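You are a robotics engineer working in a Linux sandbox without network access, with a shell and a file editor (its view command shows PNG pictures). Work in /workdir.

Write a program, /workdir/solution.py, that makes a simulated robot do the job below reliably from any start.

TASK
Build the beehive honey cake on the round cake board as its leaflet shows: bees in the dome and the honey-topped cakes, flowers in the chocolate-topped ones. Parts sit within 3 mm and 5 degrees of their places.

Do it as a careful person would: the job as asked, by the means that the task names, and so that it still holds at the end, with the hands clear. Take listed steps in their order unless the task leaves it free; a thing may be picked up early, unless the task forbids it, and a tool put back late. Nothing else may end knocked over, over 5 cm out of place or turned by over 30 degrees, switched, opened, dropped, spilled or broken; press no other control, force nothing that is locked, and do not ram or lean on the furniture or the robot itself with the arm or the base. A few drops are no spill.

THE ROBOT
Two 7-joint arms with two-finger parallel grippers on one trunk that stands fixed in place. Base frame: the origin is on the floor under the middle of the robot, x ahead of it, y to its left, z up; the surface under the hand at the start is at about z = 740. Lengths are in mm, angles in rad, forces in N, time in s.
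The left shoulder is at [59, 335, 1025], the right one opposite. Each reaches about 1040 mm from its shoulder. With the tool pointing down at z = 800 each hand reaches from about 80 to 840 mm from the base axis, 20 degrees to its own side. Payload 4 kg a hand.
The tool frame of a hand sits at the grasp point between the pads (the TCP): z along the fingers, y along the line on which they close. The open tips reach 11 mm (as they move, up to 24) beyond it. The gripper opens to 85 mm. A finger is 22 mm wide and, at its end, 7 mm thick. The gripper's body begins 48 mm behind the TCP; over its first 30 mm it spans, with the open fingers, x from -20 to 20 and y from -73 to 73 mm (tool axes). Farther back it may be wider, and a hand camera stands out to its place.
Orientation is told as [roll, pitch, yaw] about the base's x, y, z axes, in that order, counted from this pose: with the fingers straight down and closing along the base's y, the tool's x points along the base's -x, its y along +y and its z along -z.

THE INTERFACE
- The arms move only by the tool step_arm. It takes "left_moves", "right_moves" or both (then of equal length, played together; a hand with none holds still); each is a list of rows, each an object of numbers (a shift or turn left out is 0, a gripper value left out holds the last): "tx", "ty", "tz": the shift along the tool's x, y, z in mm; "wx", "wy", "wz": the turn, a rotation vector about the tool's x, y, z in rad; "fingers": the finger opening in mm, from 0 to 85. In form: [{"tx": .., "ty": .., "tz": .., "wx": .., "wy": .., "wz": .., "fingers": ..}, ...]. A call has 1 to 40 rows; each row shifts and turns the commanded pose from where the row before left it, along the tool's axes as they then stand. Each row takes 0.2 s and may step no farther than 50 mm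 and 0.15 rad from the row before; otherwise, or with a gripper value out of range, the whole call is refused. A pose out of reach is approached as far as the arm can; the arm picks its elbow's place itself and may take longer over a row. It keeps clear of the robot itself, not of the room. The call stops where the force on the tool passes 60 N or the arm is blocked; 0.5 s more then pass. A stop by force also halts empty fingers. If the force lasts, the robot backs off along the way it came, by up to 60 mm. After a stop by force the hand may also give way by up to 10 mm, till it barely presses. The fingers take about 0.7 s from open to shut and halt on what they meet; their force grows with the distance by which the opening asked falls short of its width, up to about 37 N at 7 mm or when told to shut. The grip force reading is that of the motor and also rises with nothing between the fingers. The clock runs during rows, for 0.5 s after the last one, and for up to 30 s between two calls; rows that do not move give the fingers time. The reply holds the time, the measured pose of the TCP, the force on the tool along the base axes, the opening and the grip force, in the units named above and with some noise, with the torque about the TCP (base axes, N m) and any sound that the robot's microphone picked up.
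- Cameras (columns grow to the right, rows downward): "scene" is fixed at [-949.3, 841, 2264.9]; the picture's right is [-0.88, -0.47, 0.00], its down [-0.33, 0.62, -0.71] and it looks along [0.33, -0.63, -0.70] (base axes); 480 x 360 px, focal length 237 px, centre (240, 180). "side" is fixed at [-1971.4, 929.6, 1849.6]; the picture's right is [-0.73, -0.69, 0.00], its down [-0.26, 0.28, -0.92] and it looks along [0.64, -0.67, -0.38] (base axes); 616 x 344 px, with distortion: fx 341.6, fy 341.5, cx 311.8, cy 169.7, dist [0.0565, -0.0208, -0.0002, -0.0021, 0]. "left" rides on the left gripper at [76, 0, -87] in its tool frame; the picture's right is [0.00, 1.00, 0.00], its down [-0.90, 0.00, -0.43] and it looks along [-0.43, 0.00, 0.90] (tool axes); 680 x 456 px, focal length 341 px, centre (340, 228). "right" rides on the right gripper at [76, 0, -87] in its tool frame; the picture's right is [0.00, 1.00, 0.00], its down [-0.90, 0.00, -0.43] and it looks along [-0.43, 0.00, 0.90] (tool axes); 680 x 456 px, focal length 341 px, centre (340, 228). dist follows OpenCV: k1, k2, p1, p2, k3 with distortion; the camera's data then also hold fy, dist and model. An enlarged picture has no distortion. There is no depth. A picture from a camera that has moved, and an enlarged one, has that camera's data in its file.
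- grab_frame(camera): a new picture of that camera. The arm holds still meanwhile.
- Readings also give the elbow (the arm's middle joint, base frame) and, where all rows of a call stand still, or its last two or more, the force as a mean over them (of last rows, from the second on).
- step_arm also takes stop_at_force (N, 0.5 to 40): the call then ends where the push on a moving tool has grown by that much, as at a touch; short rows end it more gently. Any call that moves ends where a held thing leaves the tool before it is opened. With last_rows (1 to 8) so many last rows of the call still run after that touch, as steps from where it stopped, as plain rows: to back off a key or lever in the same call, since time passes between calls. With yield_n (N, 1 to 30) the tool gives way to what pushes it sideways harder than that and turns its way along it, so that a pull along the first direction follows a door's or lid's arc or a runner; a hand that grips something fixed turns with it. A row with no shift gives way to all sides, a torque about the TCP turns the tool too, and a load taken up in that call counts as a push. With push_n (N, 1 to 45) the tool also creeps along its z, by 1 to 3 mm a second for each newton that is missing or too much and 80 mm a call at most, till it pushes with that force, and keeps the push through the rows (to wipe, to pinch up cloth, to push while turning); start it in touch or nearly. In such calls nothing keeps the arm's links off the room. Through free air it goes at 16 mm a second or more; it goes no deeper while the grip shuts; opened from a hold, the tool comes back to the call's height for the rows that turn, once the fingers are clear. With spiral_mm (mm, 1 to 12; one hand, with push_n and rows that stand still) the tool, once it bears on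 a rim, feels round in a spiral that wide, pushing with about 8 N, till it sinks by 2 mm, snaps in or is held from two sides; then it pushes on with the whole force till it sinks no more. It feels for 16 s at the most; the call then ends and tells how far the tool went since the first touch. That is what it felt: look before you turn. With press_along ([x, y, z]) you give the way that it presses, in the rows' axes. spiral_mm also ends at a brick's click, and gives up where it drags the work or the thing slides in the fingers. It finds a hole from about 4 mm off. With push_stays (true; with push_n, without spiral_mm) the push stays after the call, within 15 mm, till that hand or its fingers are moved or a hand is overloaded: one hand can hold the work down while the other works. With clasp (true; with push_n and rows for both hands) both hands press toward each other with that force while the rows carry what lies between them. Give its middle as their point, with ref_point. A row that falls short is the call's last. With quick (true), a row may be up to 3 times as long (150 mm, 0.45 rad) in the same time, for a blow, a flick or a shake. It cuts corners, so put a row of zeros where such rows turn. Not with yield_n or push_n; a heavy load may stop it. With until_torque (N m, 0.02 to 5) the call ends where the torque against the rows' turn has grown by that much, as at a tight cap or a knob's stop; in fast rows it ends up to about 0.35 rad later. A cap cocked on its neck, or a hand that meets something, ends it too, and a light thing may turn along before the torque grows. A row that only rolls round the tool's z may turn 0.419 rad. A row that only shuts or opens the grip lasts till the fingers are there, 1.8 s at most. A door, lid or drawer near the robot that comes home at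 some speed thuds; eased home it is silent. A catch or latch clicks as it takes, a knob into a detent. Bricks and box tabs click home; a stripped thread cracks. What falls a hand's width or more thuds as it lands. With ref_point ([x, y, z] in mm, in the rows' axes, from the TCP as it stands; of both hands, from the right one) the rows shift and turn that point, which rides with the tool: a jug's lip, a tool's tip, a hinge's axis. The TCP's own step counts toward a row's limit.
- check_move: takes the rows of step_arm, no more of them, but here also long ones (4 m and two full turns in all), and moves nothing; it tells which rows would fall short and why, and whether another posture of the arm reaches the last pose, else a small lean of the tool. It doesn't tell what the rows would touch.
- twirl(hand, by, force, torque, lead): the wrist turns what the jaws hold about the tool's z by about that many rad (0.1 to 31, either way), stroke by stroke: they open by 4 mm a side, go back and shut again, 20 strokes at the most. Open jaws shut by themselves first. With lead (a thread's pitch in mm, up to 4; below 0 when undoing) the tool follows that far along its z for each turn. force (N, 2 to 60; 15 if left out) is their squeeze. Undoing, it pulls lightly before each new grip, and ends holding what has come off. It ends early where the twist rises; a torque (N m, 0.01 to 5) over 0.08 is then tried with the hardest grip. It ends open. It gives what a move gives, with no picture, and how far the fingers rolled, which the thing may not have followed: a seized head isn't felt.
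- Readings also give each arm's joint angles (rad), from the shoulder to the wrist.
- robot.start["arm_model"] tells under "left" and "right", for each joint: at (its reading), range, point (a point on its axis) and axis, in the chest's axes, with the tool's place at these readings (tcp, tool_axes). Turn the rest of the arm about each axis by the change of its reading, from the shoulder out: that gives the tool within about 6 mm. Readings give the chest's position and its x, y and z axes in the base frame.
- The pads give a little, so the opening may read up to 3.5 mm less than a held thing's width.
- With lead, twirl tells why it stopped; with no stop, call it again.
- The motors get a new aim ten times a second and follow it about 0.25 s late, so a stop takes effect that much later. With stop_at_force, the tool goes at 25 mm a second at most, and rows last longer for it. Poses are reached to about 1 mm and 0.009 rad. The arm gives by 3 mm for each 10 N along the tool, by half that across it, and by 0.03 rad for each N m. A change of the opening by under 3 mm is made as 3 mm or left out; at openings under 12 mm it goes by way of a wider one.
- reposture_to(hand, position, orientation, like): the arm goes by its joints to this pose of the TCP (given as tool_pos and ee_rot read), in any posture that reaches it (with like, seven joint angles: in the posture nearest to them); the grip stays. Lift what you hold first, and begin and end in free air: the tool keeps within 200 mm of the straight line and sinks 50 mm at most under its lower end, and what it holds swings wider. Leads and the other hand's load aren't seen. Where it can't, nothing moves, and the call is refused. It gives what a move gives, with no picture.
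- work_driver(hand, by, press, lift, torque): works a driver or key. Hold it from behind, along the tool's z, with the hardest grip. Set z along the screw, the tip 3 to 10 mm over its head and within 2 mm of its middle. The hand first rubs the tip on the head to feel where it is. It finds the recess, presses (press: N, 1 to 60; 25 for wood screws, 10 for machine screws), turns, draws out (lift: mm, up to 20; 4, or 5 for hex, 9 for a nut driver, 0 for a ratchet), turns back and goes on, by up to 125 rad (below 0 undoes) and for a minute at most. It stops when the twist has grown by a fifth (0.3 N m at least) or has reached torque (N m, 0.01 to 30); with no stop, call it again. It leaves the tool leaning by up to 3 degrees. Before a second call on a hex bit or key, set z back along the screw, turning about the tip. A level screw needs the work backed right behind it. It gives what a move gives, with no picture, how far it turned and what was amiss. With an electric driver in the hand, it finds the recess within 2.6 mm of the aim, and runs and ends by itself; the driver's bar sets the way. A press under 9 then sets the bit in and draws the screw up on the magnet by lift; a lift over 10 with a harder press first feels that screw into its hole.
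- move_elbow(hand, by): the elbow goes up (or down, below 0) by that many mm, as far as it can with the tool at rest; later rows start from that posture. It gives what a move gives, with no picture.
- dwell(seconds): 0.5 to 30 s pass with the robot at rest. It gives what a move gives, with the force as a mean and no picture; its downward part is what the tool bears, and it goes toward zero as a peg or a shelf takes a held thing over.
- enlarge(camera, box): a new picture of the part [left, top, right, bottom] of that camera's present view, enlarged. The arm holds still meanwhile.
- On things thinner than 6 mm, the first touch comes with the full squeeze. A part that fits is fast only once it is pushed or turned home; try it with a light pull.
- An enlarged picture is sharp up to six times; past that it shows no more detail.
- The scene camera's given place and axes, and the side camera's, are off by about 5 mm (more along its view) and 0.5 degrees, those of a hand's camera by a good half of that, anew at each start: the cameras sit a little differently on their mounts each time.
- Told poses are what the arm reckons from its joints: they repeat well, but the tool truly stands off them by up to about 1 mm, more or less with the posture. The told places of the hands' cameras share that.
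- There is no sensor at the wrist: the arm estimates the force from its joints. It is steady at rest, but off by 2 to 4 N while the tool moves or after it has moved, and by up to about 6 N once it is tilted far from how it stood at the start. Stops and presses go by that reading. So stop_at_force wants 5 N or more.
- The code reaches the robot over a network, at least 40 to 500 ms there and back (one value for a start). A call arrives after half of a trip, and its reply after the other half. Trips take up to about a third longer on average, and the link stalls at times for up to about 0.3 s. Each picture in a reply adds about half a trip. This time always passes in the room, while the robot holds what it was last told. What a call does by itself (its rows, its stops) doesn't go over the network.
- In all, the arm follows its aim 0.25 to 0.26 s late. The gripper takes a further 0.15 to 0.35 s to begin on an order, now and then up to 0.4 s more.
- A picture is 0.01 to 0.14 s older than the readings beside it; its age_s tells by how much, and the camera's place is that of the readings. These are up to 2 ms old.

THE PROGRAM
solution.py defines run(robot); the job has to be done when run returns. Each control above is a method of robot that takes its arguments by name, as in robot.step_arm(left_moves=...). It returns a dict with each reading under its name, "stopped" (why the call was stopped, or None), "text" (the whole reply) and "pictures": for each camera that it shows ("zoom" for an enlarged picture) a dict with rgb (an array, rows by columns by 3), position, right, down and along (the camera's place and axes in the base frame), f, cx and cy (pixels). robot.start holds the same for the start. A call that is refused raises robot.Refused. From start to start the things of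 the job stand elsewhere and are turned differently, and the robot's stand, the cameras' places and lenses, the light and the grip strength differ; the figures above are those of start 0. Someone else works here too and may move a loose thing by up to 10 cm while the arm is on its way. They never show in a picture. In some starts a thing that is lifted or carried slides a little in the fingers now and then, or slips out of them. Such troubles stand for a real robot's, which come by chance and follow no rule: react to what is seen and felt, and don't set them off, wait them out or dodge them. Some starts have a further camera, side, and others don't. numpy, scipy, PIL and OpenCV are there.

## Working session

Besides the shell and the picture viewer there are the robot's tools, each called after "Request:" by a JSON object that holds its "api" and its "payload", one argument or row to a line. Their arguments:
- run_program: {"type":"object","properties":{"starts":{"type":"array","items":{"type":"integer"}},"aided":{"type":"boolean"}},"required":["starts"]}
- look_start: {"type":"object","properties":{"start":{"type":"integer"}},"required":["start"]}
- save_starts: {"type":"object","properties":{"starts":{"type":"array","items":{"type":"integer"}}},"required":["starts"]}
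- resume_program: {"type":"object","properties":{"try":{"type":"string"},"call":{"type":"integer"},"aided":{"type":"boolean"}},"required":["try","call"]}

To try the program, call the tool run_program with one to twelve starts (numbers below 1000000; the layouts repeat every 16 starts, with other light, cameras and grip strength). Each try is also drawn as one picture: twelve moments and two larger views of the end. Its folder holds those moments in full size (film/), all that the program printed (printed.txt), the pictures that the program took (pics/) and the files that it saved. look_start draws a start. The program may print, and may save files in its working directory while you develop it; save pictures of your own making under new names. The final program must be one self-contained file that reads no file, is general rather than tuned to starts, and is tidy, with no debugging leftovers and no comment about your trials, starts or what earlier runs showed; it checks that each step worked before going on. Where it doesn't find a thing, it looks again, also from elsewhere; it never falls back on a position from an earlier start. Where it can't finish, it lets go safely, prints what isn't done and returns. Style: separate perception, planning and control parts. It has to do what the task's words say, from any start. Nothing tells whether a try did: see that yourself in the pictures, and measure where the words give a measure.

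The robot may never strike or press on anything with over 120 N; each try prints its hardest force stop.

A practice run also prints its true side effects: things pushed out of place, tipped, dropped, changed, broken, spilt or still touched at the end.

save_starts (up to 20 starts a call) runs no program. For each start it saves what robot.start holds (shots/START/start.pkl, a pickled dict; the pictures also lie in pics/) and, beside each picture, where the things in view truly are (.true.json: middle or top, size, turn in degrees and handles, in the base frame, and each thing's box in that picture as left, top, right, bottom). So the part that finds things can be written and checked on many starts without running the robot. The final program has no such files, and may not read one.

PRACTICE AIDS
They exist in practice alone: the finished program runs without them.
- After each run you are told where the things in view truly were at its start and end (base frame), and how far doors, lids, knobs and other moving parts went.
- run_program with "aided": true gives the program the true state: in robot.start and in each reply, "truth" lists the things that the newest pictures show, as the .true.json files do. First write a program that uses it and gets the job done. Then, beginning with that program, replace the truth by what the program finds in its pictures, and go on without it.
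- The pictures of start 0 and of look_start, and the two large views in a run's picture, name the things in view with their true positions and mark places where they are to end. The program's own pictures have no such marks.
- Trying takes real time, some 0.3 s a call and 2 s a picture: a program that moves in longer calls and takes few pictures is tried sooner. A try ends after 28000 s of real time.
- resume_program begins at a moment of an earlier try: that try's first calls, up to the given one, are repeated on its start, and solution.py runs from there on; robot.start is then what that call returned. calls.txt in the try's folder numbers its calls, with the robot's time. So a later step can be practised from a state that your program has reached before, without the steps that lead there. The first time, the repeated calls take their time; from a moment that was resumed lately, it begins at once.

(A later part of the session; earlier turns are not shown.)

View /workdir/view/a.png

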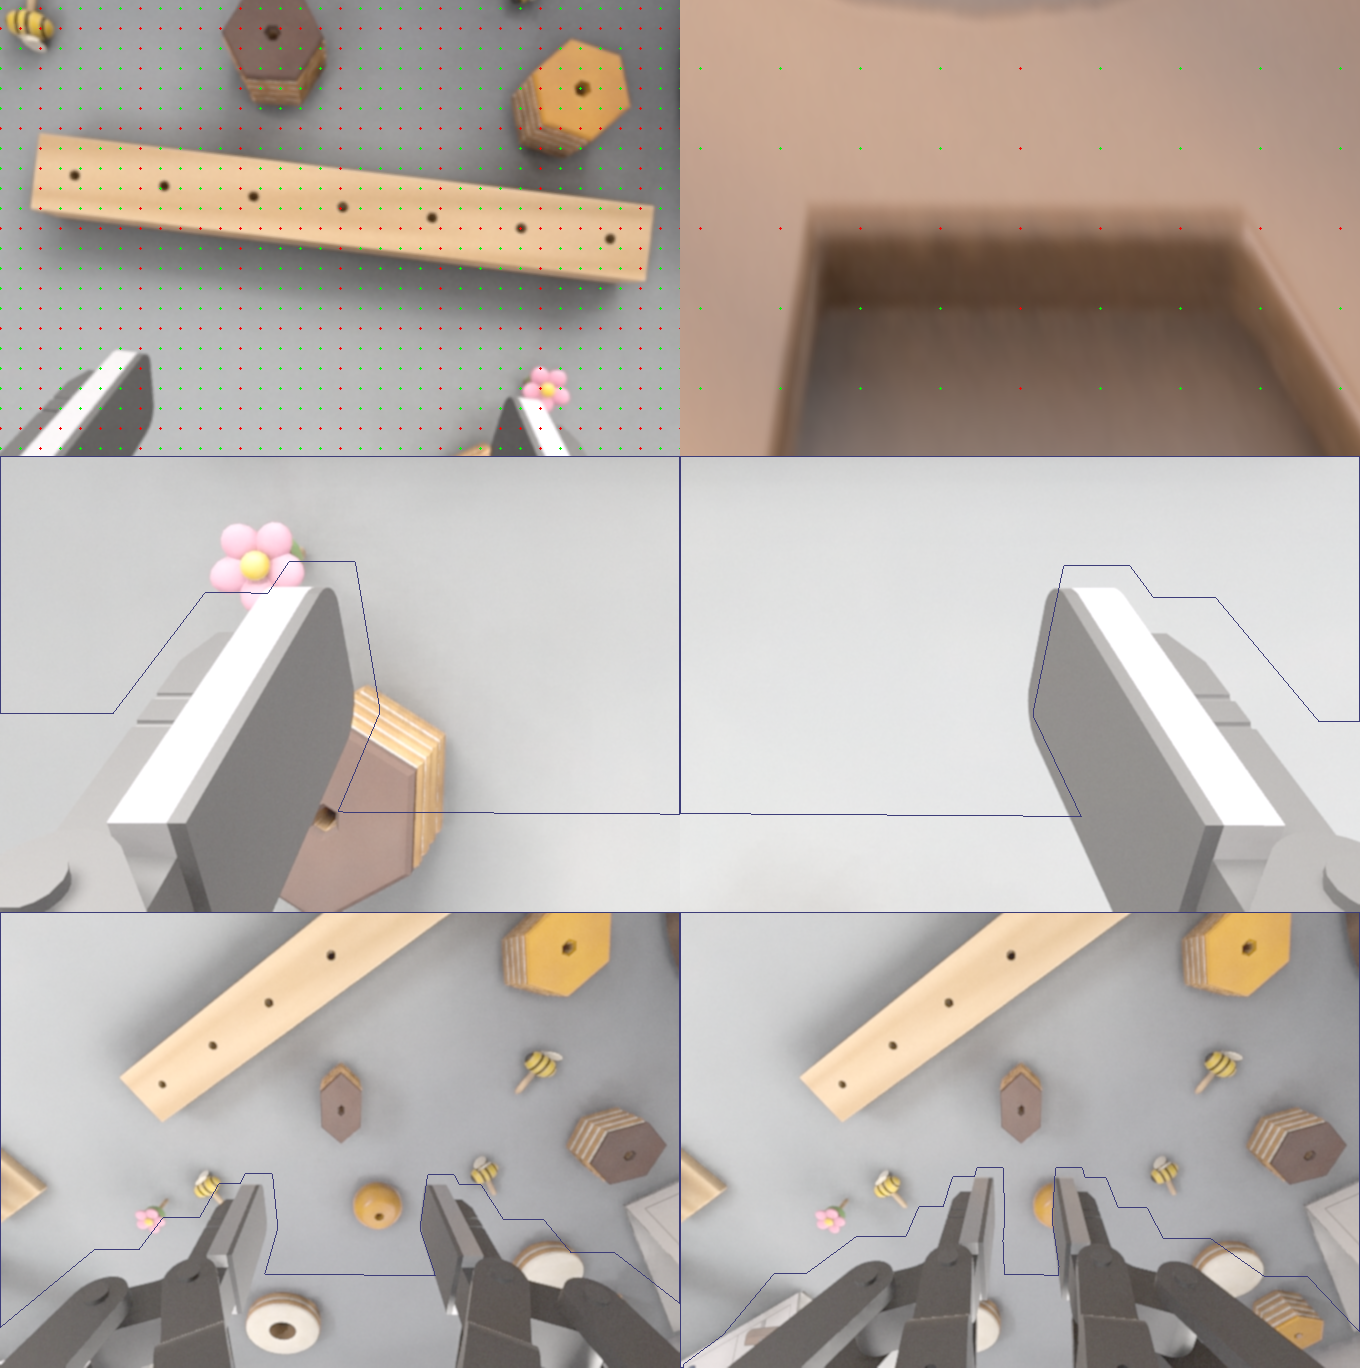

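```bash
cd /workdir; ls; ls src dev runs shots | head -120; cat build.py
```

```text
build.py
dev
pics
runs
shots
solution.py
src
start0
tools_overview.py
view
dev:
base.py
cal0.pkl
colstat.py
lib.py
m1.py
m2.py
m3.py
m4.py
mont.py
u.py
v.py

runs:
002_start0
003_start0
004_start0
005_start0
006_start0

shots:
0
1
10
11
12
13
14
15
2
3
4
5
6
7
8
9

src:
00_geometry.py
10_kit.py
15_hand.py
20_vision.py
import glob,sys
src=''.join(open(f).read() for f in sorted(glob.glob('/workdir/src/*.py')))
open('/workdir/dev/lib.py','w').write(src.rstrip()+'\n')
if len(sys.argv)>1:
    extra=''.join('\n\n'+open(f).read() for f in sys.argv[1:] if f!='final')
    open('/workdir/solution.py','w').write(src.rstrip()+'\n'+extra)
```

```bash
cd /workdir; cat src/00_geometry.py src/10_kit.py src/15_hand.py
```

```text
"""Builds the beehive honey cake on its board, in the order of the leaflet.

The file has six parts: geometry, the kit, perception, planning, control and the job.
Lengths are in mm, angles in rad, forces in N; poses are 4 x 4 matrices in the base frame.
"""
import itertools
from collections import namedtuple
from dataclasses import dataclass, field

import cv2
import numpy as np
from scipy.optimize import least_squares
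from scipy.spatial import ConvexHull, cKDTree
from scipy.spatial.transform import Rotation

# ======================================================================================
# Geometry
# ======================================================================================

X, Y, Z = np.eye(3)
TAU = 2 * np.pi
norm = np.linalg.norm
inv = np.linalg.inv


def unit(vectors):
    vectors = np.asarray(vectors, float)
    return vectors / np.maximum(norm(vectors, axis=-1, keepdims=True), 1e-12)


def spin(vector):
    """Rotation matrix of a rotation vector."""
    return cv2.Rodrigues(np.asarray(vector, float))[0]


def spin_vector(rotation):
    return Rotation.from_matrix(rotation[:3, :3]).as_rotvec()


def frame(position=(0, 0, 0), rotation=np.eye(3)):
    pose = np.eye(4)
    pose[:3, :3], pose[:3, 3] = rotation, position
    return pose


def level(position, yaw=0.0):
    return frame(position, spin(yaw * Z))


def shifted(pose, shift):
    return frame(pose[:3, 3] + shift, pose[:3, :3])


def apply(pose, points):
    return np.asarray(points, float) @ pose[:3, :3].T + pose[:3, 3]


def wrap(angle, period=TAU):
    return (angle + period / 2) % period - period / 2


def heading(angles):
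    """Level unit vectors at these angles from the x axis."""
    angles = np.asarray(angles, float)
    return np.stack([np.cos(angles), np.sin(angles), np.zeros_like(angles)], -1)


def around(count):
    return np.arange(count) * TAU / count


def swing(source, target):
    """Rotation vector of the shortest turn from one direction to another."""
    axis = np.cross(source, target)
    return unit(axis) * np.arctan2(norm(axis), source @ target)


def tilt_of(pose):
    return np.arccos(np.clip(pose[2, 2], -1, 1))


def yaw_of(pose):
    """The part of a pose's rotation that is a turn about z."""
    return np.arctan2(pose[1, 0] - pose[0, 1], pose[0, 0] + pose[1, 1])


def flat_distance(a, b):
    return norm(np.asarray(a)[..., :2] - np.asarray(b)[..., :2], axis=-1)


def corners(xs, ys, zs):
    return np.array(list(itertools.product(xs, ys, zs)), float)


# ======================================================================================
# The kit: shapes of the parts, the board, the rack and the hand
# ======================================================================================

# Tones of a picture in which outlines are sought; ANY stands for a step of any colour.
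BRIGHT, ORANGE, PURPLE, WARM, ANY = range(5)

Outline = namedtuple("Outline", "points tangents falling tones")


class Piece:
    """A convex, one-coloured piece of a shape. Its tone is above (sign 1) or below
    (sign -1) that of what surrounds it. A flat piece is a hole's mouth and faces up."""

    def __init__(self, vertices, tone=None, sign=1, samples=40):
        self.vertices, self.tone, self.sign, self.samples = vertices, tone, sign, samples
        self.centre = vertices.mean(0)
        self.flat = np.ptp(vertices[:, 2]) < 1e-6
        if not self.flat:
            self.faces = np.unique(ConvexHull(vertices).equations.round(4), axis=0)

    def outline(self, eye):
        along = unit(self.centre - eye)
        across = unit(np.cross(along, np.eye(3)[np.argmin(abs(along))]))
        rays = self.vertices - eye
        image = rays @ np.c_[across, np.cross(along, across)] / (rays @ along)[:, None]
        hull = cv2.convexHull(np.float32(1000 * image), returnPoints=False).ravel()
        loop = np.r_[hull, hull[0]]
        run = np.r_[0, np.cumsum(norm(np.diff(image[loop], axis=0), axis=1))]
        at = np.interp((np.arange(self.samples) + 0.5) / self.samples * run[-1],
                       run, np.arange(len(loop)))
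        first, second = (self.vertices[loop[at.astype(int) + i]] for i in (0, 1))
        points = first + (at % 1)[:, None] * (second - first)
        return Outline(points, unit(second - first), self.sign * unit(points - self.centre),
                       np.full(self.samples, self.tone))

    def hides(self, points, eye):
        """Which of the points have this piece between them and the eye."""
        start = points @ self.faces[:, :3].T + self.faces[:, 3] + 0.15
        slope = self.faces[:, :3] @ eye + self.faces[:, 3] + 0.15 - start
        crossing = -start / np.where(slope == 0, 1e-9, slope)
        enter = np.where(slope < 0, crossing, 0).max(1)
        leave = np.where(slope >= 0, crossing, 1).min(1)
        return np.maximum(enter, 0) < np.minimum(leave, 1)


class Shape:
    def __init__(self, *pieces):
        self.pieces = pieces
        cloud = np.vstack([piece.vertices for piece in pieces])
        self.reach = norm(cloud, axis=1).max()
        ways = np.vstack([heading(around(24)) + rise * Z for rise in (-4, -0.3, 0.3, 4)])
        self.extremes = cloud[np.unique(np.argmax(ways @ cloud.T, axis=1))]

    def outline(self, pose, eye):
        """The outlines seen from the eye, in the base frame."""
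        eye = apply(inv(pose), eye)
        drawn = [piece for piece in self.pieces if piece.tone is not None
                 and not (piece.flat and eye[2] < piece.centre[2])]
        points, tangents, falling, tones = map(
            np.concatenate, zip(*(piece.outline(eye) for piece in drawn)))
        owners = np.repeat([-1 if piece.flat else self.pieces.index(piece) for piece in drawn],
                           [piece.samples for piece in drawn])
        seen = np.ones(len(points), bool)
        for index, piece in enumerate(self.pieces):
            others = seen & (owners >= 0) & (owners != index)
            if not piece.flat and others.any():
                seen[others] = ~piece.hides(points[others], eye)
        turn = pose[:3, :3].T
        return Outline(apply(pose, points[seen]), tangents[seen] @ turn, falling[seen] @ turn,
                       tones[seen])


def lathe(*profile, sides=72):
    """Vertices of a solid of revolution from its (radius, z) profile."""
    return np.vstack([radius * heading(around(sides)) + z * Z for radius, z in profile])


def hexagon(*profile):
    """Vertices of a six-sided solid with flats facing x, from its (apothem, z) profile."""
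    return np.vstack([apothem / np.cos(TAU / 12) * heading(around(6) + TAU / 12) + z * Z
                      for apothem, z in profile])


def ellipsoid(radius, half_length, start=-1.0, end=1.0):
    """Vertices of the slice of an ellipsoid round z between two shares of its half length."""
    low, high = np.arcsin([start, end])
    latitudes = np.linspace(low, high, 2 + int((high - low) / 0.35))
    return lathe(*zip(radius * np.cos(latitudes), half_length * np.sin(latitudes)), sides=18)


@dataclass(eq=False)
class Kind:
    """A sort of part. Cakes have their origin under their middle, toppers in their head."""
    name: str
    shape: Shape
    radius: float
    height: float            # of the top over the origin
    folds: int = 0           # its symmetry about z; 0 if it is round
    bore: float = 0.0        # radius of a ring's hole
    tip: float = 0.0         # depth of a topper's point under the origin
    seat: float = 0.0        # height of a topper's origin over the mouth of its hole


def layer(name, radius, bore=0.0, folds=0):
    pieces = [Piece(lathe((radius - 0.7, 14.2), (radius - 2.2, 16)), BRIGHT, samples=60),
              Piece(lathe((radius - 1, 0), (radius, 2), (radius, 12.5), sides=24))]
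    if bore:
        pieces.append(Piece(lathe((bore, 16)), BRIGHT, -1, 60))
    return Kind(name, Shape(*pieces), radius, 16, folds, bore)


def comb(name, tone):
    shape = Shape(Piece(hexagon((22, 29.2), (22, 30.8), (20.8, 32)), tone, samples=72),
                  Piece(hexagon((21.5, 0), (21.5, 28))),
                  Piece(hexagon((2.5, 30.2)), BRIGHT, -1, 18))
    return Kind(name, shape, 25.4, 32, 6)


def stick(top, tip):
    return Piece(lathe((2, top), (2, 1.5 - tip), (1.2, -tip), sides=16), ANY, samples=44)


def bee():
    lengthwise = spin(TAU / 4 * Y).T
    borders = np.array([-11.5, -9.6, -8.0, -3.6, -1.0, 1.5, 4.1, 8.5, 11.5]) / 11.5
    pieces = [Piece(ellipsoid(7, 11.5, start, end) @ lengthwise,
                    *((BRIGHT, -1) if i % 2 else (ORANGE, 1)), samples=24)
              for i, (start, end) in enumerate(zip(borders, borders[1:]))]
    for side in (1, -1):
        wing = frame((-1.8, 3.3 * side, 8.2), spin(-0.35 * side * Z) @ spin(0.6 * side * X))
        pieces.append(Piece(apply(wing, ellipsoid(1, 0.7) * (6.3, 3.6, 1))))
    return Kind("sugar bee", Shape(*pieces, stick(-6, 24)), 11.5, 10.5, 1, tip=24, seat=6.5)


def flower():
    pieces = [Piece(ellipsoid(4.8, 2.3) + 7 * way, PURPLE, samples=26)
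              for way in heading(around(5))]
    pieces += [Piece(ellipsoid(3.7, 2.3) + 1.5 * Z, ORANGE, samples=20),
               Piece(lathe((8, -1.5), (8, -6), (3.5, -10), sides=16), PURPLE, -1, 36)]
    return Kind("sugar flower", Shape(*pieces, stick(-9, 27)), 11.8, 4, 5, tip=27, seat=10)


DOORWAY = layer("doorway layer", 58, 30, folds=1)
LAYERS = [DOORWAY, layer("widest plain layer", 55, 27), layer("wide layer", 50, 23),
          layer("medium layer", 44, 19), layer("narrow layer", 37, 14), layer("solid layer", 29)]
DOME = Kind("dome", Shape(
    Piece(lathe((19.3, 0), (20, 1), (20, 10), (18.5, 15), (15.5, 19), (11, 21.3), (4.2, 22)),
          ORANGE, samples=60),
    Piece(lathe((2.5, 20.2)), BRIGHT, -1, 18)), 20, 22)
HONEY = comb("honey-topped cake", ORANGE)
CHOCOLATE = comb("chocolate-topped cake", PURPLE)
BEE, FLOWER = bee(), flower()

BOARD_RADIUS, BOARD_HEIGHT, POCKET_CIRCLE, POCKET_DEPTH = 126, 26, 91, 5
BOARD = Shape(Piece(lathe((BOARD_RADIUS - 1, -BOARD_HEIGHT), (BOARD_RADIUS, -24),
                          (BOARD_RADIUS, -1), (BOARD_RADIUS - 1, 0), sides=120), WARM, samples=90),
              Piece(lathe((59.6, -0.5)), BRIGHT, -1, 72),
              *(Piece(hexagon((23, -0.5)) + POCKET_CIRCLE * way, BRIGHT, -1, 36)
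                for way in heading(around(6))))


FULL_GAP = 85.0


def fingertip(gap):
    """How far the fingertips reach beyond the TCP at an opening."""
    return np.interp(gap, (0, 15, 30, 45, 60, 72, 85), (24.3, 24.2, 23.4, 21.7, 18.9, 15.7, 11))


def pad(gap, side):
    tip = fingertip(gap)
    return corners((-11, 11), side * (gap / 2 + np.array([0, 7])), (tip - 38, tip))


def finger_hulls(gap):
    """Convex point sets, in the tool frame, that cover the gripper in its own camera's view."""
    tip, half = fingertip(gap), gap / 2
    hulls = [corners((-38, 32), (-42, 42), (-75, -46))]
    for side in (1, -1):
        knuckle = corners((-20, 20), (half - 2, half + 18), (tip - 54, tip - 36))
        hulls += [pad(gap, side)] + [points * (1, side, 1) for points in (
            corners((-10, 10), (half + 6, half + 15), (tip - 38, tip - 5)),
            np.vstack([knuckle, corners((-20, 20), (4, 22), (-82, -70))]),
            np.vstack([corners((-15, 15), (half + 10, half + 33), (tip - 60, tip - 42)),
                       corners((-15, 15), (45, 75), (-85, -80))]))]
    return hulls
```

```bash
cd /workdir; cat src/20_vision.py; cat dev/v.py dev/base.py dev/m3.py
```

```text
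# ======================================================================================
# Perception
# ======================================================================================

PICTURE_SIZE = np.array([680, 456])
TONE_STEPS = np.array([14.0, 22.0, 0.045, 0.09, 14.0])   # the least step that counts as an edge

Fit = namedtuple("Fit", "pose quality seen")
Matches = namedtuple("Matches", "points normals pixels weights seen")


def table_colour(rgb):
    """The colour of the grey table, which fills most of a wide picture."""
    colours = np.log(rgb[:rgb.shape[0] * 6 // 10:3, ::3].reshape(-1, 3) + 4.0)
    warmth = colours[:, 0] - colours[:, 2]
    grey = colours[abs(warmth - np.percentile(warmth, 20)) < 0.06]
    return np.exp(np.median(grey - grey[:, 1:2], axis=0) + np.median(grey[:, 1]))


def sample(image, pixels):
    pixels = np.float32(pixels)
    return cv2.remap(image, pixels[..., 0], pixels[..., 1], cv2.INTER_LINEAR,
                     borderMode=cv2.BORDER_REPLICATE)


@dataclass
class Camera:
    """A hand's camera: its told and its calibrated pose on the tool, and its colour cast."""
    told_mount: np.ndarray
    mount: np.ndarray
    cast: np.ndarray
    focal: float
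    centre: np.ndarray

    @staticmethod
    def told_pose(picture):
        axes = np.c_[picture["right"], picture["down"], picture["along"]]
        return frame(picture["position"], Rotation.from_matrix(axes).as_matrix())

    @classmethod
    def from_picture(cls, picture, tool):
        mount, grey = inv(tool) @ cls.told_pose(picture), table_colour(picture["rgb"])
        return cls(mount, mount.copy(), grey / grey[1], picture["f"],
                   np.array([picture["cx"], picture["cy"]]))

    def project(self, tool, points):
        local = apply(inv(tool @ self.mount), points)
        return local[..., :2] / np.maximum(local[..., 2:], 1) * self.focal + self.centre

    def box_around(self, tool, points):
        """The part of the picture to enlarge so as to show these points."""
        pixels = np.clip(self.project(tool, points), 0, PICTURE_SIZE)
        low, high = pixels.min(0), pixels.max(0)
        half = PICTURE_SIZE / 2 * np.clip(((high - low) / PICTURE_SIZE).max(), 0.18, 1)
        middle = np.clip((low + high) / 2, half, PICTURE_SIZE - half)
        return [int(round(value)) for value in (*(middle - half), *(middle + half))]


class View:
    """A picture from a hand's camera, with its tones and the place it was taken from."""

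    def __init__(self, picture, camera, gap):
        self.camera, self.gap = camera, gap
        self.tool = Camera.told_pose(picture) @ inv(camera.told_mount)
        self.focal, self.centre = picture["f"], np.array([picture["cx"], picture["cy"]]) - 0.5
        rgb = np.ascontiguousarray(picture["rgb"])
        if picture.get("dist") is not None:
            lens = self.lens.copy()
            lens[1, 1] = picture["fy"]
            rgb = cv2.undistort(rgb, lens, np.array(picture["dist"], float), None, self.lens)
        self.size = np.array(rgb.shape[1::-1])
        self.glare = rgb.min(2) > 235
        self.rgb = cv2.GaussianBlur(np.float32((rgb + 4.0) / camera.cast), (0, 0), 0.7)
        red, green, blue = cv2.split(self.rgb)
        self.redness, self.yellowness = np.log(red / green), np.log(green / blue)
        self.tones = cv2.merge([green, red - blue,
                                np.clip(self.redness - self.yellowness, -0.25, 0.3),
                                np.clip(self.redness + self.yellowness, -0.1, 0.35)])
        self.clear = self._clear_of_gripper()

    @property
    def pose(self):
        return self.tool @ self.camera.mount

    @property
    def eye(self):
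        return self.pose[:3, 3]

    @property
    def lens(self):
        return np.array([[self.focal, 0, self.centre[0]], [0, self.focal, self.centre[1]], Z])

    def _clear_of_gripper(self):
        mask = np.ones(self.size[::-1], np.uint8)
        for hull in finger_hulls(self.gap):
            pixels = self.project(apply(self.tool, hull))
            cv2.fillConvexPoly(mask, cv2.convexHull(np.int32(pixels.round())), 0)
        return cv2.erode(mask, np.ones((7, 7), np.uint8)) > 0

    def project(self, points):
        local = apply(inv(self.pose), points)
        return local[..., :2] / np.maximum(local[..., 2:], 1) * self.focal + self.centre

    def rays(self, pixels):
        flat = (np.asarray(pixels, float) - self.centre) / self.focal
        return unit(np.concatenate([flat, np.ones_like(flat[..., :1])], -1) @ self.pose[:3, :3].T)

    def on_level(self, pixels, z):
        """The points at height z that these pixels show."""
        rays = self.rays(pixels)
        return self.eye + rays * (z - self.eye[2]) / np.minimum(rays[..., 2:], -0.02)

    def pixel_size(self, points):
        return np.maximum((points - self.eye) @ self.pose[:3, 2], 1) / self.focal

    def shows(self, points):
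        """Which points lie in the picture and not behind the gripper."""
        pixels = self.project(points)
        inside = ((pixels > 3) & (pixels < self.size - 4)).all(-1)
        columns, rows = np.clip(pixels, 0, self.size - 1).astype(int).T
        between = abs(apply(inv(self.tool), points)[..., 1]) < self.gap / 2 - 1
        near = norm(points - self.tool[:3, 3], axis=-1) < 55
        return inside & (self.clear[rows, columns] | between & near)

    def trace(self, shape, pose):
        """A shape's outline here: points, pixels, normals along which the tone falls, tones,
        and the share of the outline that is in view."""
        points, tangents, falling, tones = shape.outline(pose, self.eye)
        pixels, ahead, beside = self.project(
            np.stack([points, points + 0.1 * tangents, points + 0.1 * falling]))
        normals = unit(ahead - pixels) @ np.array([[0, -1], [1, 0]])
        normals *= np.where(((beside - pixels) * normals).sum(1) < 0, -1, 1)[:, None]
        seen = self.shows(points)
        return points[seen], pixels[seen], normals[seen], tones[seen], seen.mean()


def match_edges(view, shape, pose, radius):
    """For each point of the outline, the edge in the picture within the radius (mm)."""
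    points, pixels, normals, tones, seen = view.trace(shape, pose)
    if len(points) < 8:
        return None
    reach = max(radius / view.pixel_size(points).mean(), 1.5)
    step = max(0.5, reach / 12)
    span = max(2, round(1.2 / step))
    offsets = np.arange(-round(reach / step) - span, round(reach / step) + span + 1) * step
    lines = pixels[:, None] + offsets[:, None] * normals[:, None]
    sideways = (normals @ np.array([[0, -1], [1, 0]]))[:, None]
    toned, coloured = (sum(sample(image, lines + k * sideways) for k in (-1.3, 0, 1.3)) / 3
                       for image in (view.tones, view.rgb))
    falls = np.dstack([toned[:, :-2 * span] - toned[:, 2 * span:],
                       norm(coloured[:, :-2 * span] - coloured[:, 2 * span:], axis=2) / 1.5])
    rows = np.arange(len(points))
    strength = falls[rows, :, tones] / TONE_STEPS[tones][:, None]
    before, middle, after = strength[:, :-2], strength[:, 1:-1], strength[:, 2:]
    offsets = offsets[span + 1:-span - 1]
    peaks = np.where((middle >= before) & (middle > after), np.maximum(middle, 0), 0)
    best = np.argmax(np.sqrt(peaks) * np.exp(-0.7 * (offsets / reach) ** 2), axis=1)
    before, middle, after = before[rows, best], middle[rows, best], after[rows, best]
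    nudge = np.clip((after - before) / np.maximum(4 * middle - 2 * (before + after), 1e-6), -1, 1)
    found = pixels + (offsets[best] + nudge * step)[:, None] * normals
    return Matches(points, normals, found, np.clip(2 * peaks[rows, best] - 0.5, 0, 1), seen)


def misfit(view, points, matches):
    """How far (mm) each point lies from its matched edge."""
    apart = ((view.project(points) - matches.pixels) * matches.normals).sum(1)
    return apart * view.pixel_size(points)


def refine(views, shape, pose, slack, anchor=None, radii=(2.5, 1.5, 1.0, 0.7, 0.7)):
    """Fits a pose to the edges in the views. The slack is how far it is expected to lie from
    the anchor: a shift along and a turn about each base axis."""
    anchor = pose if anchor is None else anchor
    stiffness = np.diag(1 / np.square(slack))
    quality = seen = 0.0
    for radius in radii:
        found = [(view, match_edges(view, shape, pose, radius)) for view in views]
        found = [(view, matches, apply(inv(pose), matches.points))
                 for view, matches in found if matches]
        if not found:
            return Fit(pose, 0.0, 0.0)
        for _ in range(3):
            drift = np.r_[pose[:3, 3] - anchor[:3, 3], spin_vector(pose @ inv(anchor))]
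            system, load, shares = stiffness.copy(), stiffness @ drift, []
            for view, matches, local in found:
                points = apply(pose, local)
                errors, grain = misfit(view, points, matches), view.pixel_size(points)
                slant = ((view.project(points) - view.centre) * matches.normals).sum(1)
                pull = np.c_[matches.normals, -slant / view.focal] @ view.pose[:3, :3].T
                rates = np.c_[pull, np.cross(points - pose[:3, 3], pull)]
                noise = 0.12 + 0.3 * grain
                trust = matches.weights / (1 + (errors / np.maximum(noise, radius / 4)) ** 2)
                weighted = rates.T * trust * 40 / len(points) / noise ** 2
                system, load = system + weighted @ rates, load + weighted @ errors
                shares.append(np.mean(matches.weights * (abs(errors) < 0.3 + 0.7 * grain)))
            change = -np.linalg.solve(system, load)
            pose = frame(pose[:3, 3] + change[:3], spin(change[3:]) @ pose[:3, :3])
        quality, seen = np.mean(shares), max(matches.seen for _, matches, _ in found)
    return Fit(pose, quality, seen)


def sweep(view, shape, poses, radius):
    """Slides each pose's outline over the picture, up to the radius (mm) each way.
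    Gives (score, pose, pixel shift) for each, the best first."""
    grain = float(view.pixel_size(poses[0][:3, 3]))
    shrink = min(1.0, grain / max(0.6, radius / 14))
    small = cv2.resize(view.tones / np.float32(TONE_STEPS[:ANY]), None, fx=shrink, fy=shrink,
                       interpolation=cv2.INTER_AREA)
    small = cv2.GaussianBlur(small, (0, 0), 0.8)
    slopes = np.stack(np.gradient(small, axis=(1, 0)), -1)
    slopes /= norm(slopes, axis=-1, keepdims=True) + 0.25
    steps = np.arange(-int(radius / grain * shrink), int(radius / grain * shrink) + 1)
    shifts = np.array(list(itertools.product(steps, steps)))
    results = []
    for pose in poses:
        _, pixels, normals, tones, seen = view.trace(shape, pose)
        if len(pixels) < 8:
            continue
        cells = np.int32((pixels + 0.5) * shrink) + shifts[:, None]
        cells = np.clip(cells, 0, np.array(small.shape[1::-1]) - 1)
        slope = slopes[cells[..., 1], cells[..., 0], np.where(tones == ANY, ORANGE, tones)]
        agreement = -(slope * normals).sum(-1)
        scores = np.where(tones == ANY, abs(agreement), agreement).mean(1) * min(1, 0.6 + seen)
        results.append((scores.max(), pose, shifts[scores.argmax()] / shrink))
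    return sorted(results, key=lambda result: -result[0])


def locate(view, shape, poses, radius, slack, keep=2, plane=Z):
    """The best fit of a shape near one of the poses, which may be off by the radius within
    the plane that has the given normal."""
    fits = [Fit(poses[0], 0.0, 0.0)]
    for _, pose, shift in sweep(view, shape, poses, radius)[:keep]:
        ray = view.rays(view.project(pose[:3, 3]) + shift)
        origin = view.eye + ray * ((pose[:3, 3] - view.eye) @ plane) / (ray @ plane)
        fits.append(refine([view], shape, frame(origin, pose[:3, :3]), slack))
    return max(fits, key=lambda fit: fit.quality)


import pickle,json,time,glob,sys,os
from dev.lib import *
import dev.lib as lib
from dev.mont import montage
np.set_printoptions(precision=2,suppress=True,linewidth=170)
def ld(n,run='006_start0'): return pickle.load(open(f'/workdir/runs/{run}/{n}.pkl','rb'))
def toolpose(r,h): return frame(r[h+'_tool_pos'],Rotation.from_euler('xyz',r[h+'_ee_rot']).as_matrix()@np.diag([-1.,1,-1]))
def cams0():
    d=pickle.load(open('shots/0/start.pkl','rb'));cal=pickle.load(open('dev/cal0.pkl','rb'));out={}
    for h in cal:
        c=Camera.from_picture(d['pictures'][h],toolpose(d,h));c.mount=c.told_mount@cal[h];out[h]=c
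    return out
def draw(view,items,gamma=.8):
    im=np.ascontiguousarray((255*np.clip(view.rgb[...,::-1]/255,0,1)**gamma).astype(np.uint8))
    cs,_=cv2.findContours(view.clear.astype(np.uint8),cv2.RETR_LIST,cv2.CHAIN_APPROX_NONE);cv2.drawContours(im,cs,-1,(120,60,60),1)
    for it in items:
        shape,pose=it[:2]
        _,px,n,t,_=view.trace(shape,pose)
        for p,k in zip(px,t): cv2.circle(im,(int(p[0]*8),int(p[1]*8)),10 if view.focal>400 else 4,[(255,0,0),(255,0,255),(0,200,0),(0,255,255),(0,0,255)][k],-1,cv2.LINE_AA,3)
        if len(it)>2 and len(px): cv2.putText(im,it[2],tuple(np.clip(px.min(0).astype(int),12,600).tolist()),0,.5,(0,255,0),1,cv2.LINE_AA)
    return im
def fs(f): return '%s yaw %.1f tilt %.1f q %.2f seen %.2f'%(f.pose[:3,3],np.degrees(yaw_of(f.pose)),np.degrees(tilt_of(f.pose)),f.quality,f.seen)
import numpy as np, cv2, pickle, time
from scipy.spatial.transform import Rotation as Rot
R0=np.diag([-1.,1,-1])
def rot(rpy): return Rot.from_euler('xyz',rpy).as_matrix()@R0
def rpy(R): return Rot.from_matrix(R@R0).as_euler('xyz')
class Arm:
    def __init__(s,robot,side):
        s.r=robot;s.side=side;s.last=robot.start
    @property
    def p(s): return np.array(s.last[s.side+'_tool_pos'],float)
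    @property
    def R(s): return rot(s.last[s.side+'_ee_rot'])
    def get(s,k): return s.last[s.side+'_'+k]
    def rows(s,p,R,step=45,ang=.14,p0=None,Ra=None):
        p0=s.p if p0 is None else p0; Ra=s.R if Ra is None else Ra
        p=np.array(p,float)
        w=Rot.from_matrix(Ra.T@R).as_rotvec()
        n=max(1,int(np.ceil(max(np.linalg.norm(p-p0)/step,np.linalg.norm(w)/ang))))
        out=[];Rc=Ra
        for i in range(n):
            t=Rc.T@(p-p0)/n
            out.append(dict(tx=t[0],ty=t[1],tz=t[2],wx=w[0]/n,wy=w[1]/n,wz=w[2]/n))
            Rc=Rc@Rot.from_rotvec(w/n).as_matrix()
        return [{k:float(v) for k,v in r.items()} for r in out]
    def step(s,rows,**k):
        s.last=s.r.step_arm(**{s.side+'_moves':rows},**k);return s.last
    def go(s,p,R=None,f=None,step=45,**k):
        R=s.R if R is None else R
        rows=s.rows(p,R,step)
        if f is not None: rows[0]['fingers']=f
        for i in range(0,len(rows),40): s.step(rows[i:i+40],**k)
        print('go',s.side,np.round(p,1),'->',s.p,s.get('ee_rot'),'F',s.get('wrist_force'),'gap',s.get('finger_gap'),s.get('grip_force'),s.last['stopped'],s.last['time'],list(s.last['pictures']))
    def grip(s,f,n=0):
        s.step([dict(fingers=float(f))]+[{}]*n)
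        print('grip',f,'gap',s.get('finger_gap'),'force',s.get('grip_force'),'F',s.get('wrist_force'),s.last['stopped'],s.last['time'])
    def frame(s,name=None):
        r=s.r.grab_frame(camera=s.side);pic=r['pictures'][s.side]
        if name: save(name,pic,r)
        return r
    def zoom(s,box,name=None):
        r=s.r.enlarge(camera=s.side,box=[int(b) for b in box]);pic=r['pictures']['zoom']
        if name: save(name,pic,r)
        return r
def save(name,pic,r):
    pickle.dump(dict(pic=pic,r={k:v for k,v in r.items() if k!='pictures'}),open(name+'.pkl','wb'))
def proj(pic,P):
    d=np.asarray(P,float)-pic['position']
    z=d@pic['along']
    return np.stack([pic['cx']+pic['f']*(d@pic['right'])/z,pic['cy']+pic['f']*(d@pic['down'])/z],-1)
def camR(view,up):
    """tool rotation whose camera looks along view, with tool x (camera side) toward `up`"""
    a=np.array(view,float);a/=np.linalg.norm(a)
    u=np.array(up,float);u=u-a*(u@a);u/=np.linalg.norm(u)
    down=-u;right=np.cross(down,a)
    C=np.c_[right,down,a]
    s,c=0.4315,0.9021
    Ct=np.array([[0,1,0],[-c,0,-s],[-s,0,c]]).T
    return Rot.from_matrix(C@Ct.T).as_matrix()
def wroll(side,p,R):
    sg=1 if side=='left' else -1
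    S=np.array([59,335*sg,1025.]);W=p-309.5*R[:,2];d=np.linalg.norm(W-S);u=(W-S)/d
    a=(420.8**2-314.4**2+d*d)/(2*d);h=np.sqrt(max(420.8**2-a*a,0))
    up=np.array([0,0,1.])-u*u[2];up/=np.linalg.norm(up);out=np.cross(up,u)*sg
    E=S+a*u+h*(np.cos(.3)*up+np.sin(.3)*out);f=(W-E)/np.linalg.norm(W-E)
    g=R.T@f
    return -np.arctan2(g[1],g[0]),np.arccos(g[2]),d
def travel(A,p,R,f=None):
    p=np.array(p,float);p0,Ra=A.p,A.R
    ax=np.cross(Ra[:,2],R[:,2]);an=np.arctan2(np.linalg.norm(ax),Ra[:,2]@R[:,2]);sw=ax/max(np.linalg.norm(ax),1e-9)*an
    M=(Rot.from_rotvec(sw).as_matrix()@Ra).T@R;tw=np.arctan2(M[1,0],M[0,0])
    sg=1 if A.side=='left' else -1
    want=wroll(A.side,p,R)[0]-A.get('joint angles')[6]*sg
    tw+=2*np.pi*np.round((want-tw)/2/np.pi)
    n=int(np.ceil(max(np.linalg.norm(p-p0)/45,np.hypot(an,tw)/.14,1)))
    rows=[];pc,Rc=p0,Ra
    for i in range(1,n+1):
        t=i/n;pn=p0+(p-p0)*t;Rn=Rot.from_rotvec(sw*t).as_matrix()@Ra@Rot.from_rotvec([0,0,tw*t]).as_matrix()
        rows.append(dict(zip(('tx','ty','tz','wx','wy','wz'),map(float,np.r_[Rc.T@(pn-pc),Rot.from_matrix(Rc.T@Rn).as_rotvec()]))));pc,Rc=pn,Rn
    if f is not None: rows[0]['fingers']=f
    for i in range(0,len(rows),40): A.step(rows[i:i+40])
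    print('tr',A.side,np.round(p),'err',np.round(A.p-p,1),np.round(Rot.from_matrix(A.R@R.T).as_rotvec(),3),'q',A.get('joint angles'),'pred',np.round(wroll(A.side,p,R),2),'elb',A.get('elbow'),A.last['stopped'])
def lookat(A,P,view,up,dist,name=None,size=None,f=None):
    P=np.array(P,float);R=camR(view,up);v=np.array(view,float)/np.linalg.norm(view)
    travel(A,P-v*dist-R@np.array([76,0,-87]),R,f)
    if name:
        if size is None: return A.frame(name)
        h=size/2/dist*341
        return A.zoom([340-h*1.5,228-h,340+h*1.5,228+h],name)
from dev.v import *
from dev.base import rot,camR,wroll
import re
d=pickle.load(open('shots/0/start.pkl','rb'));chest=frame(d['chest position'])
def fk(m,q):
    T=chest.copy();ax=[];pt=[]
    for a,p,dq in zip(m['axis'],m['point'],q-np.array(m['at'])):
        ax.append(T[:3,:3]@a);pt.append(apply(T,p));R=spin(unit(a)*dq);T=T@frame(p-R@p,R)
    T=T@frame(m['tcp'],np.array(m['tool_axes']).T);ax=np.array(ax)
    return T,np.vstack([np.cross(ax,T[:3,3]-np.array(pt)).T/1000,ax.T])
def sim(h,q,p,R,k):
    m=d['arm_model'][h];T0=fk(m,q)[0];sw=swing(T0[:3,2],R[:,2]);M=(spin(sw)@T0[:3,:3]).T@R;tw=yaw_of(M)
    want=wroll(h,p,R)[0]-q[6]*(1 if h=='left' else -1);tw+=TAU*np.round((want-tw)/TAU)
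    n=4*int(np.ceil(max(norm(p-T0[:3,3])/45,np.hypot(norm(sw),tw)/.14,1)))
    for t in np.linspace(0,1,n+1)[1:]:
        G=frame(T0[:3,3]+(p-T0[:3,3])*t,spin(sw*t)@T0[:3,:3]@spin(Z*tw*t))
        T,J=fk(m,q);e=np.r_[(G[:3,3]-T[:3,3])/1000,spin_vector(G@inv(T))];Ji=J.T@inv(J@J.T+1e-4*np.eye(6))
        q=q+Ji@e+k*(np.eye(7)-Ji@J)@(np.array(m['at'])-q)
    return q
B=np.array([653,95,766.])
def la(P,v,u,dist): R=camR(v,u);return np.array(P)-unit(v)*dist-R@[76,0,-87],R
seq=[([653,95,960],rot([0,0,y])) for y in(.2,1.57,3.14,4.5)]+[la(B+[-50,0,0],[0,0,-1],[1,0,0],300),la(B+[-50,0,0],[.5,0,-1],[1,0,0],300),la(B+[0,50,0],[0,-.5,-1],[0,-1,0],300),la(B+[-80,46,0],[.5,0,-1],[1,0,0],220),la(B+[-80,46,0],[0,0,-1],[1,0,0],220)]+[la(P,[.1,0,-1],[1,0,0],300) for P in([458,364,756],[754,300,756],[845,448,756],[611,476,756])]
qs=[np.array(d['left_joint angles'])]+[np.array(eval(re.search(r' q (\[.*?\])',l).group(1))) for l in open('runs/006_start0/printed.txt') if l.startswith('tr left')]
for i,(p,R) in enumerate(seq): print(qs[i+1],[round(abs(sim('left',qs[i],np.array(p,float),R,k)-qs[i+1]).max(),2) for k in(0,.001,.004)])
```

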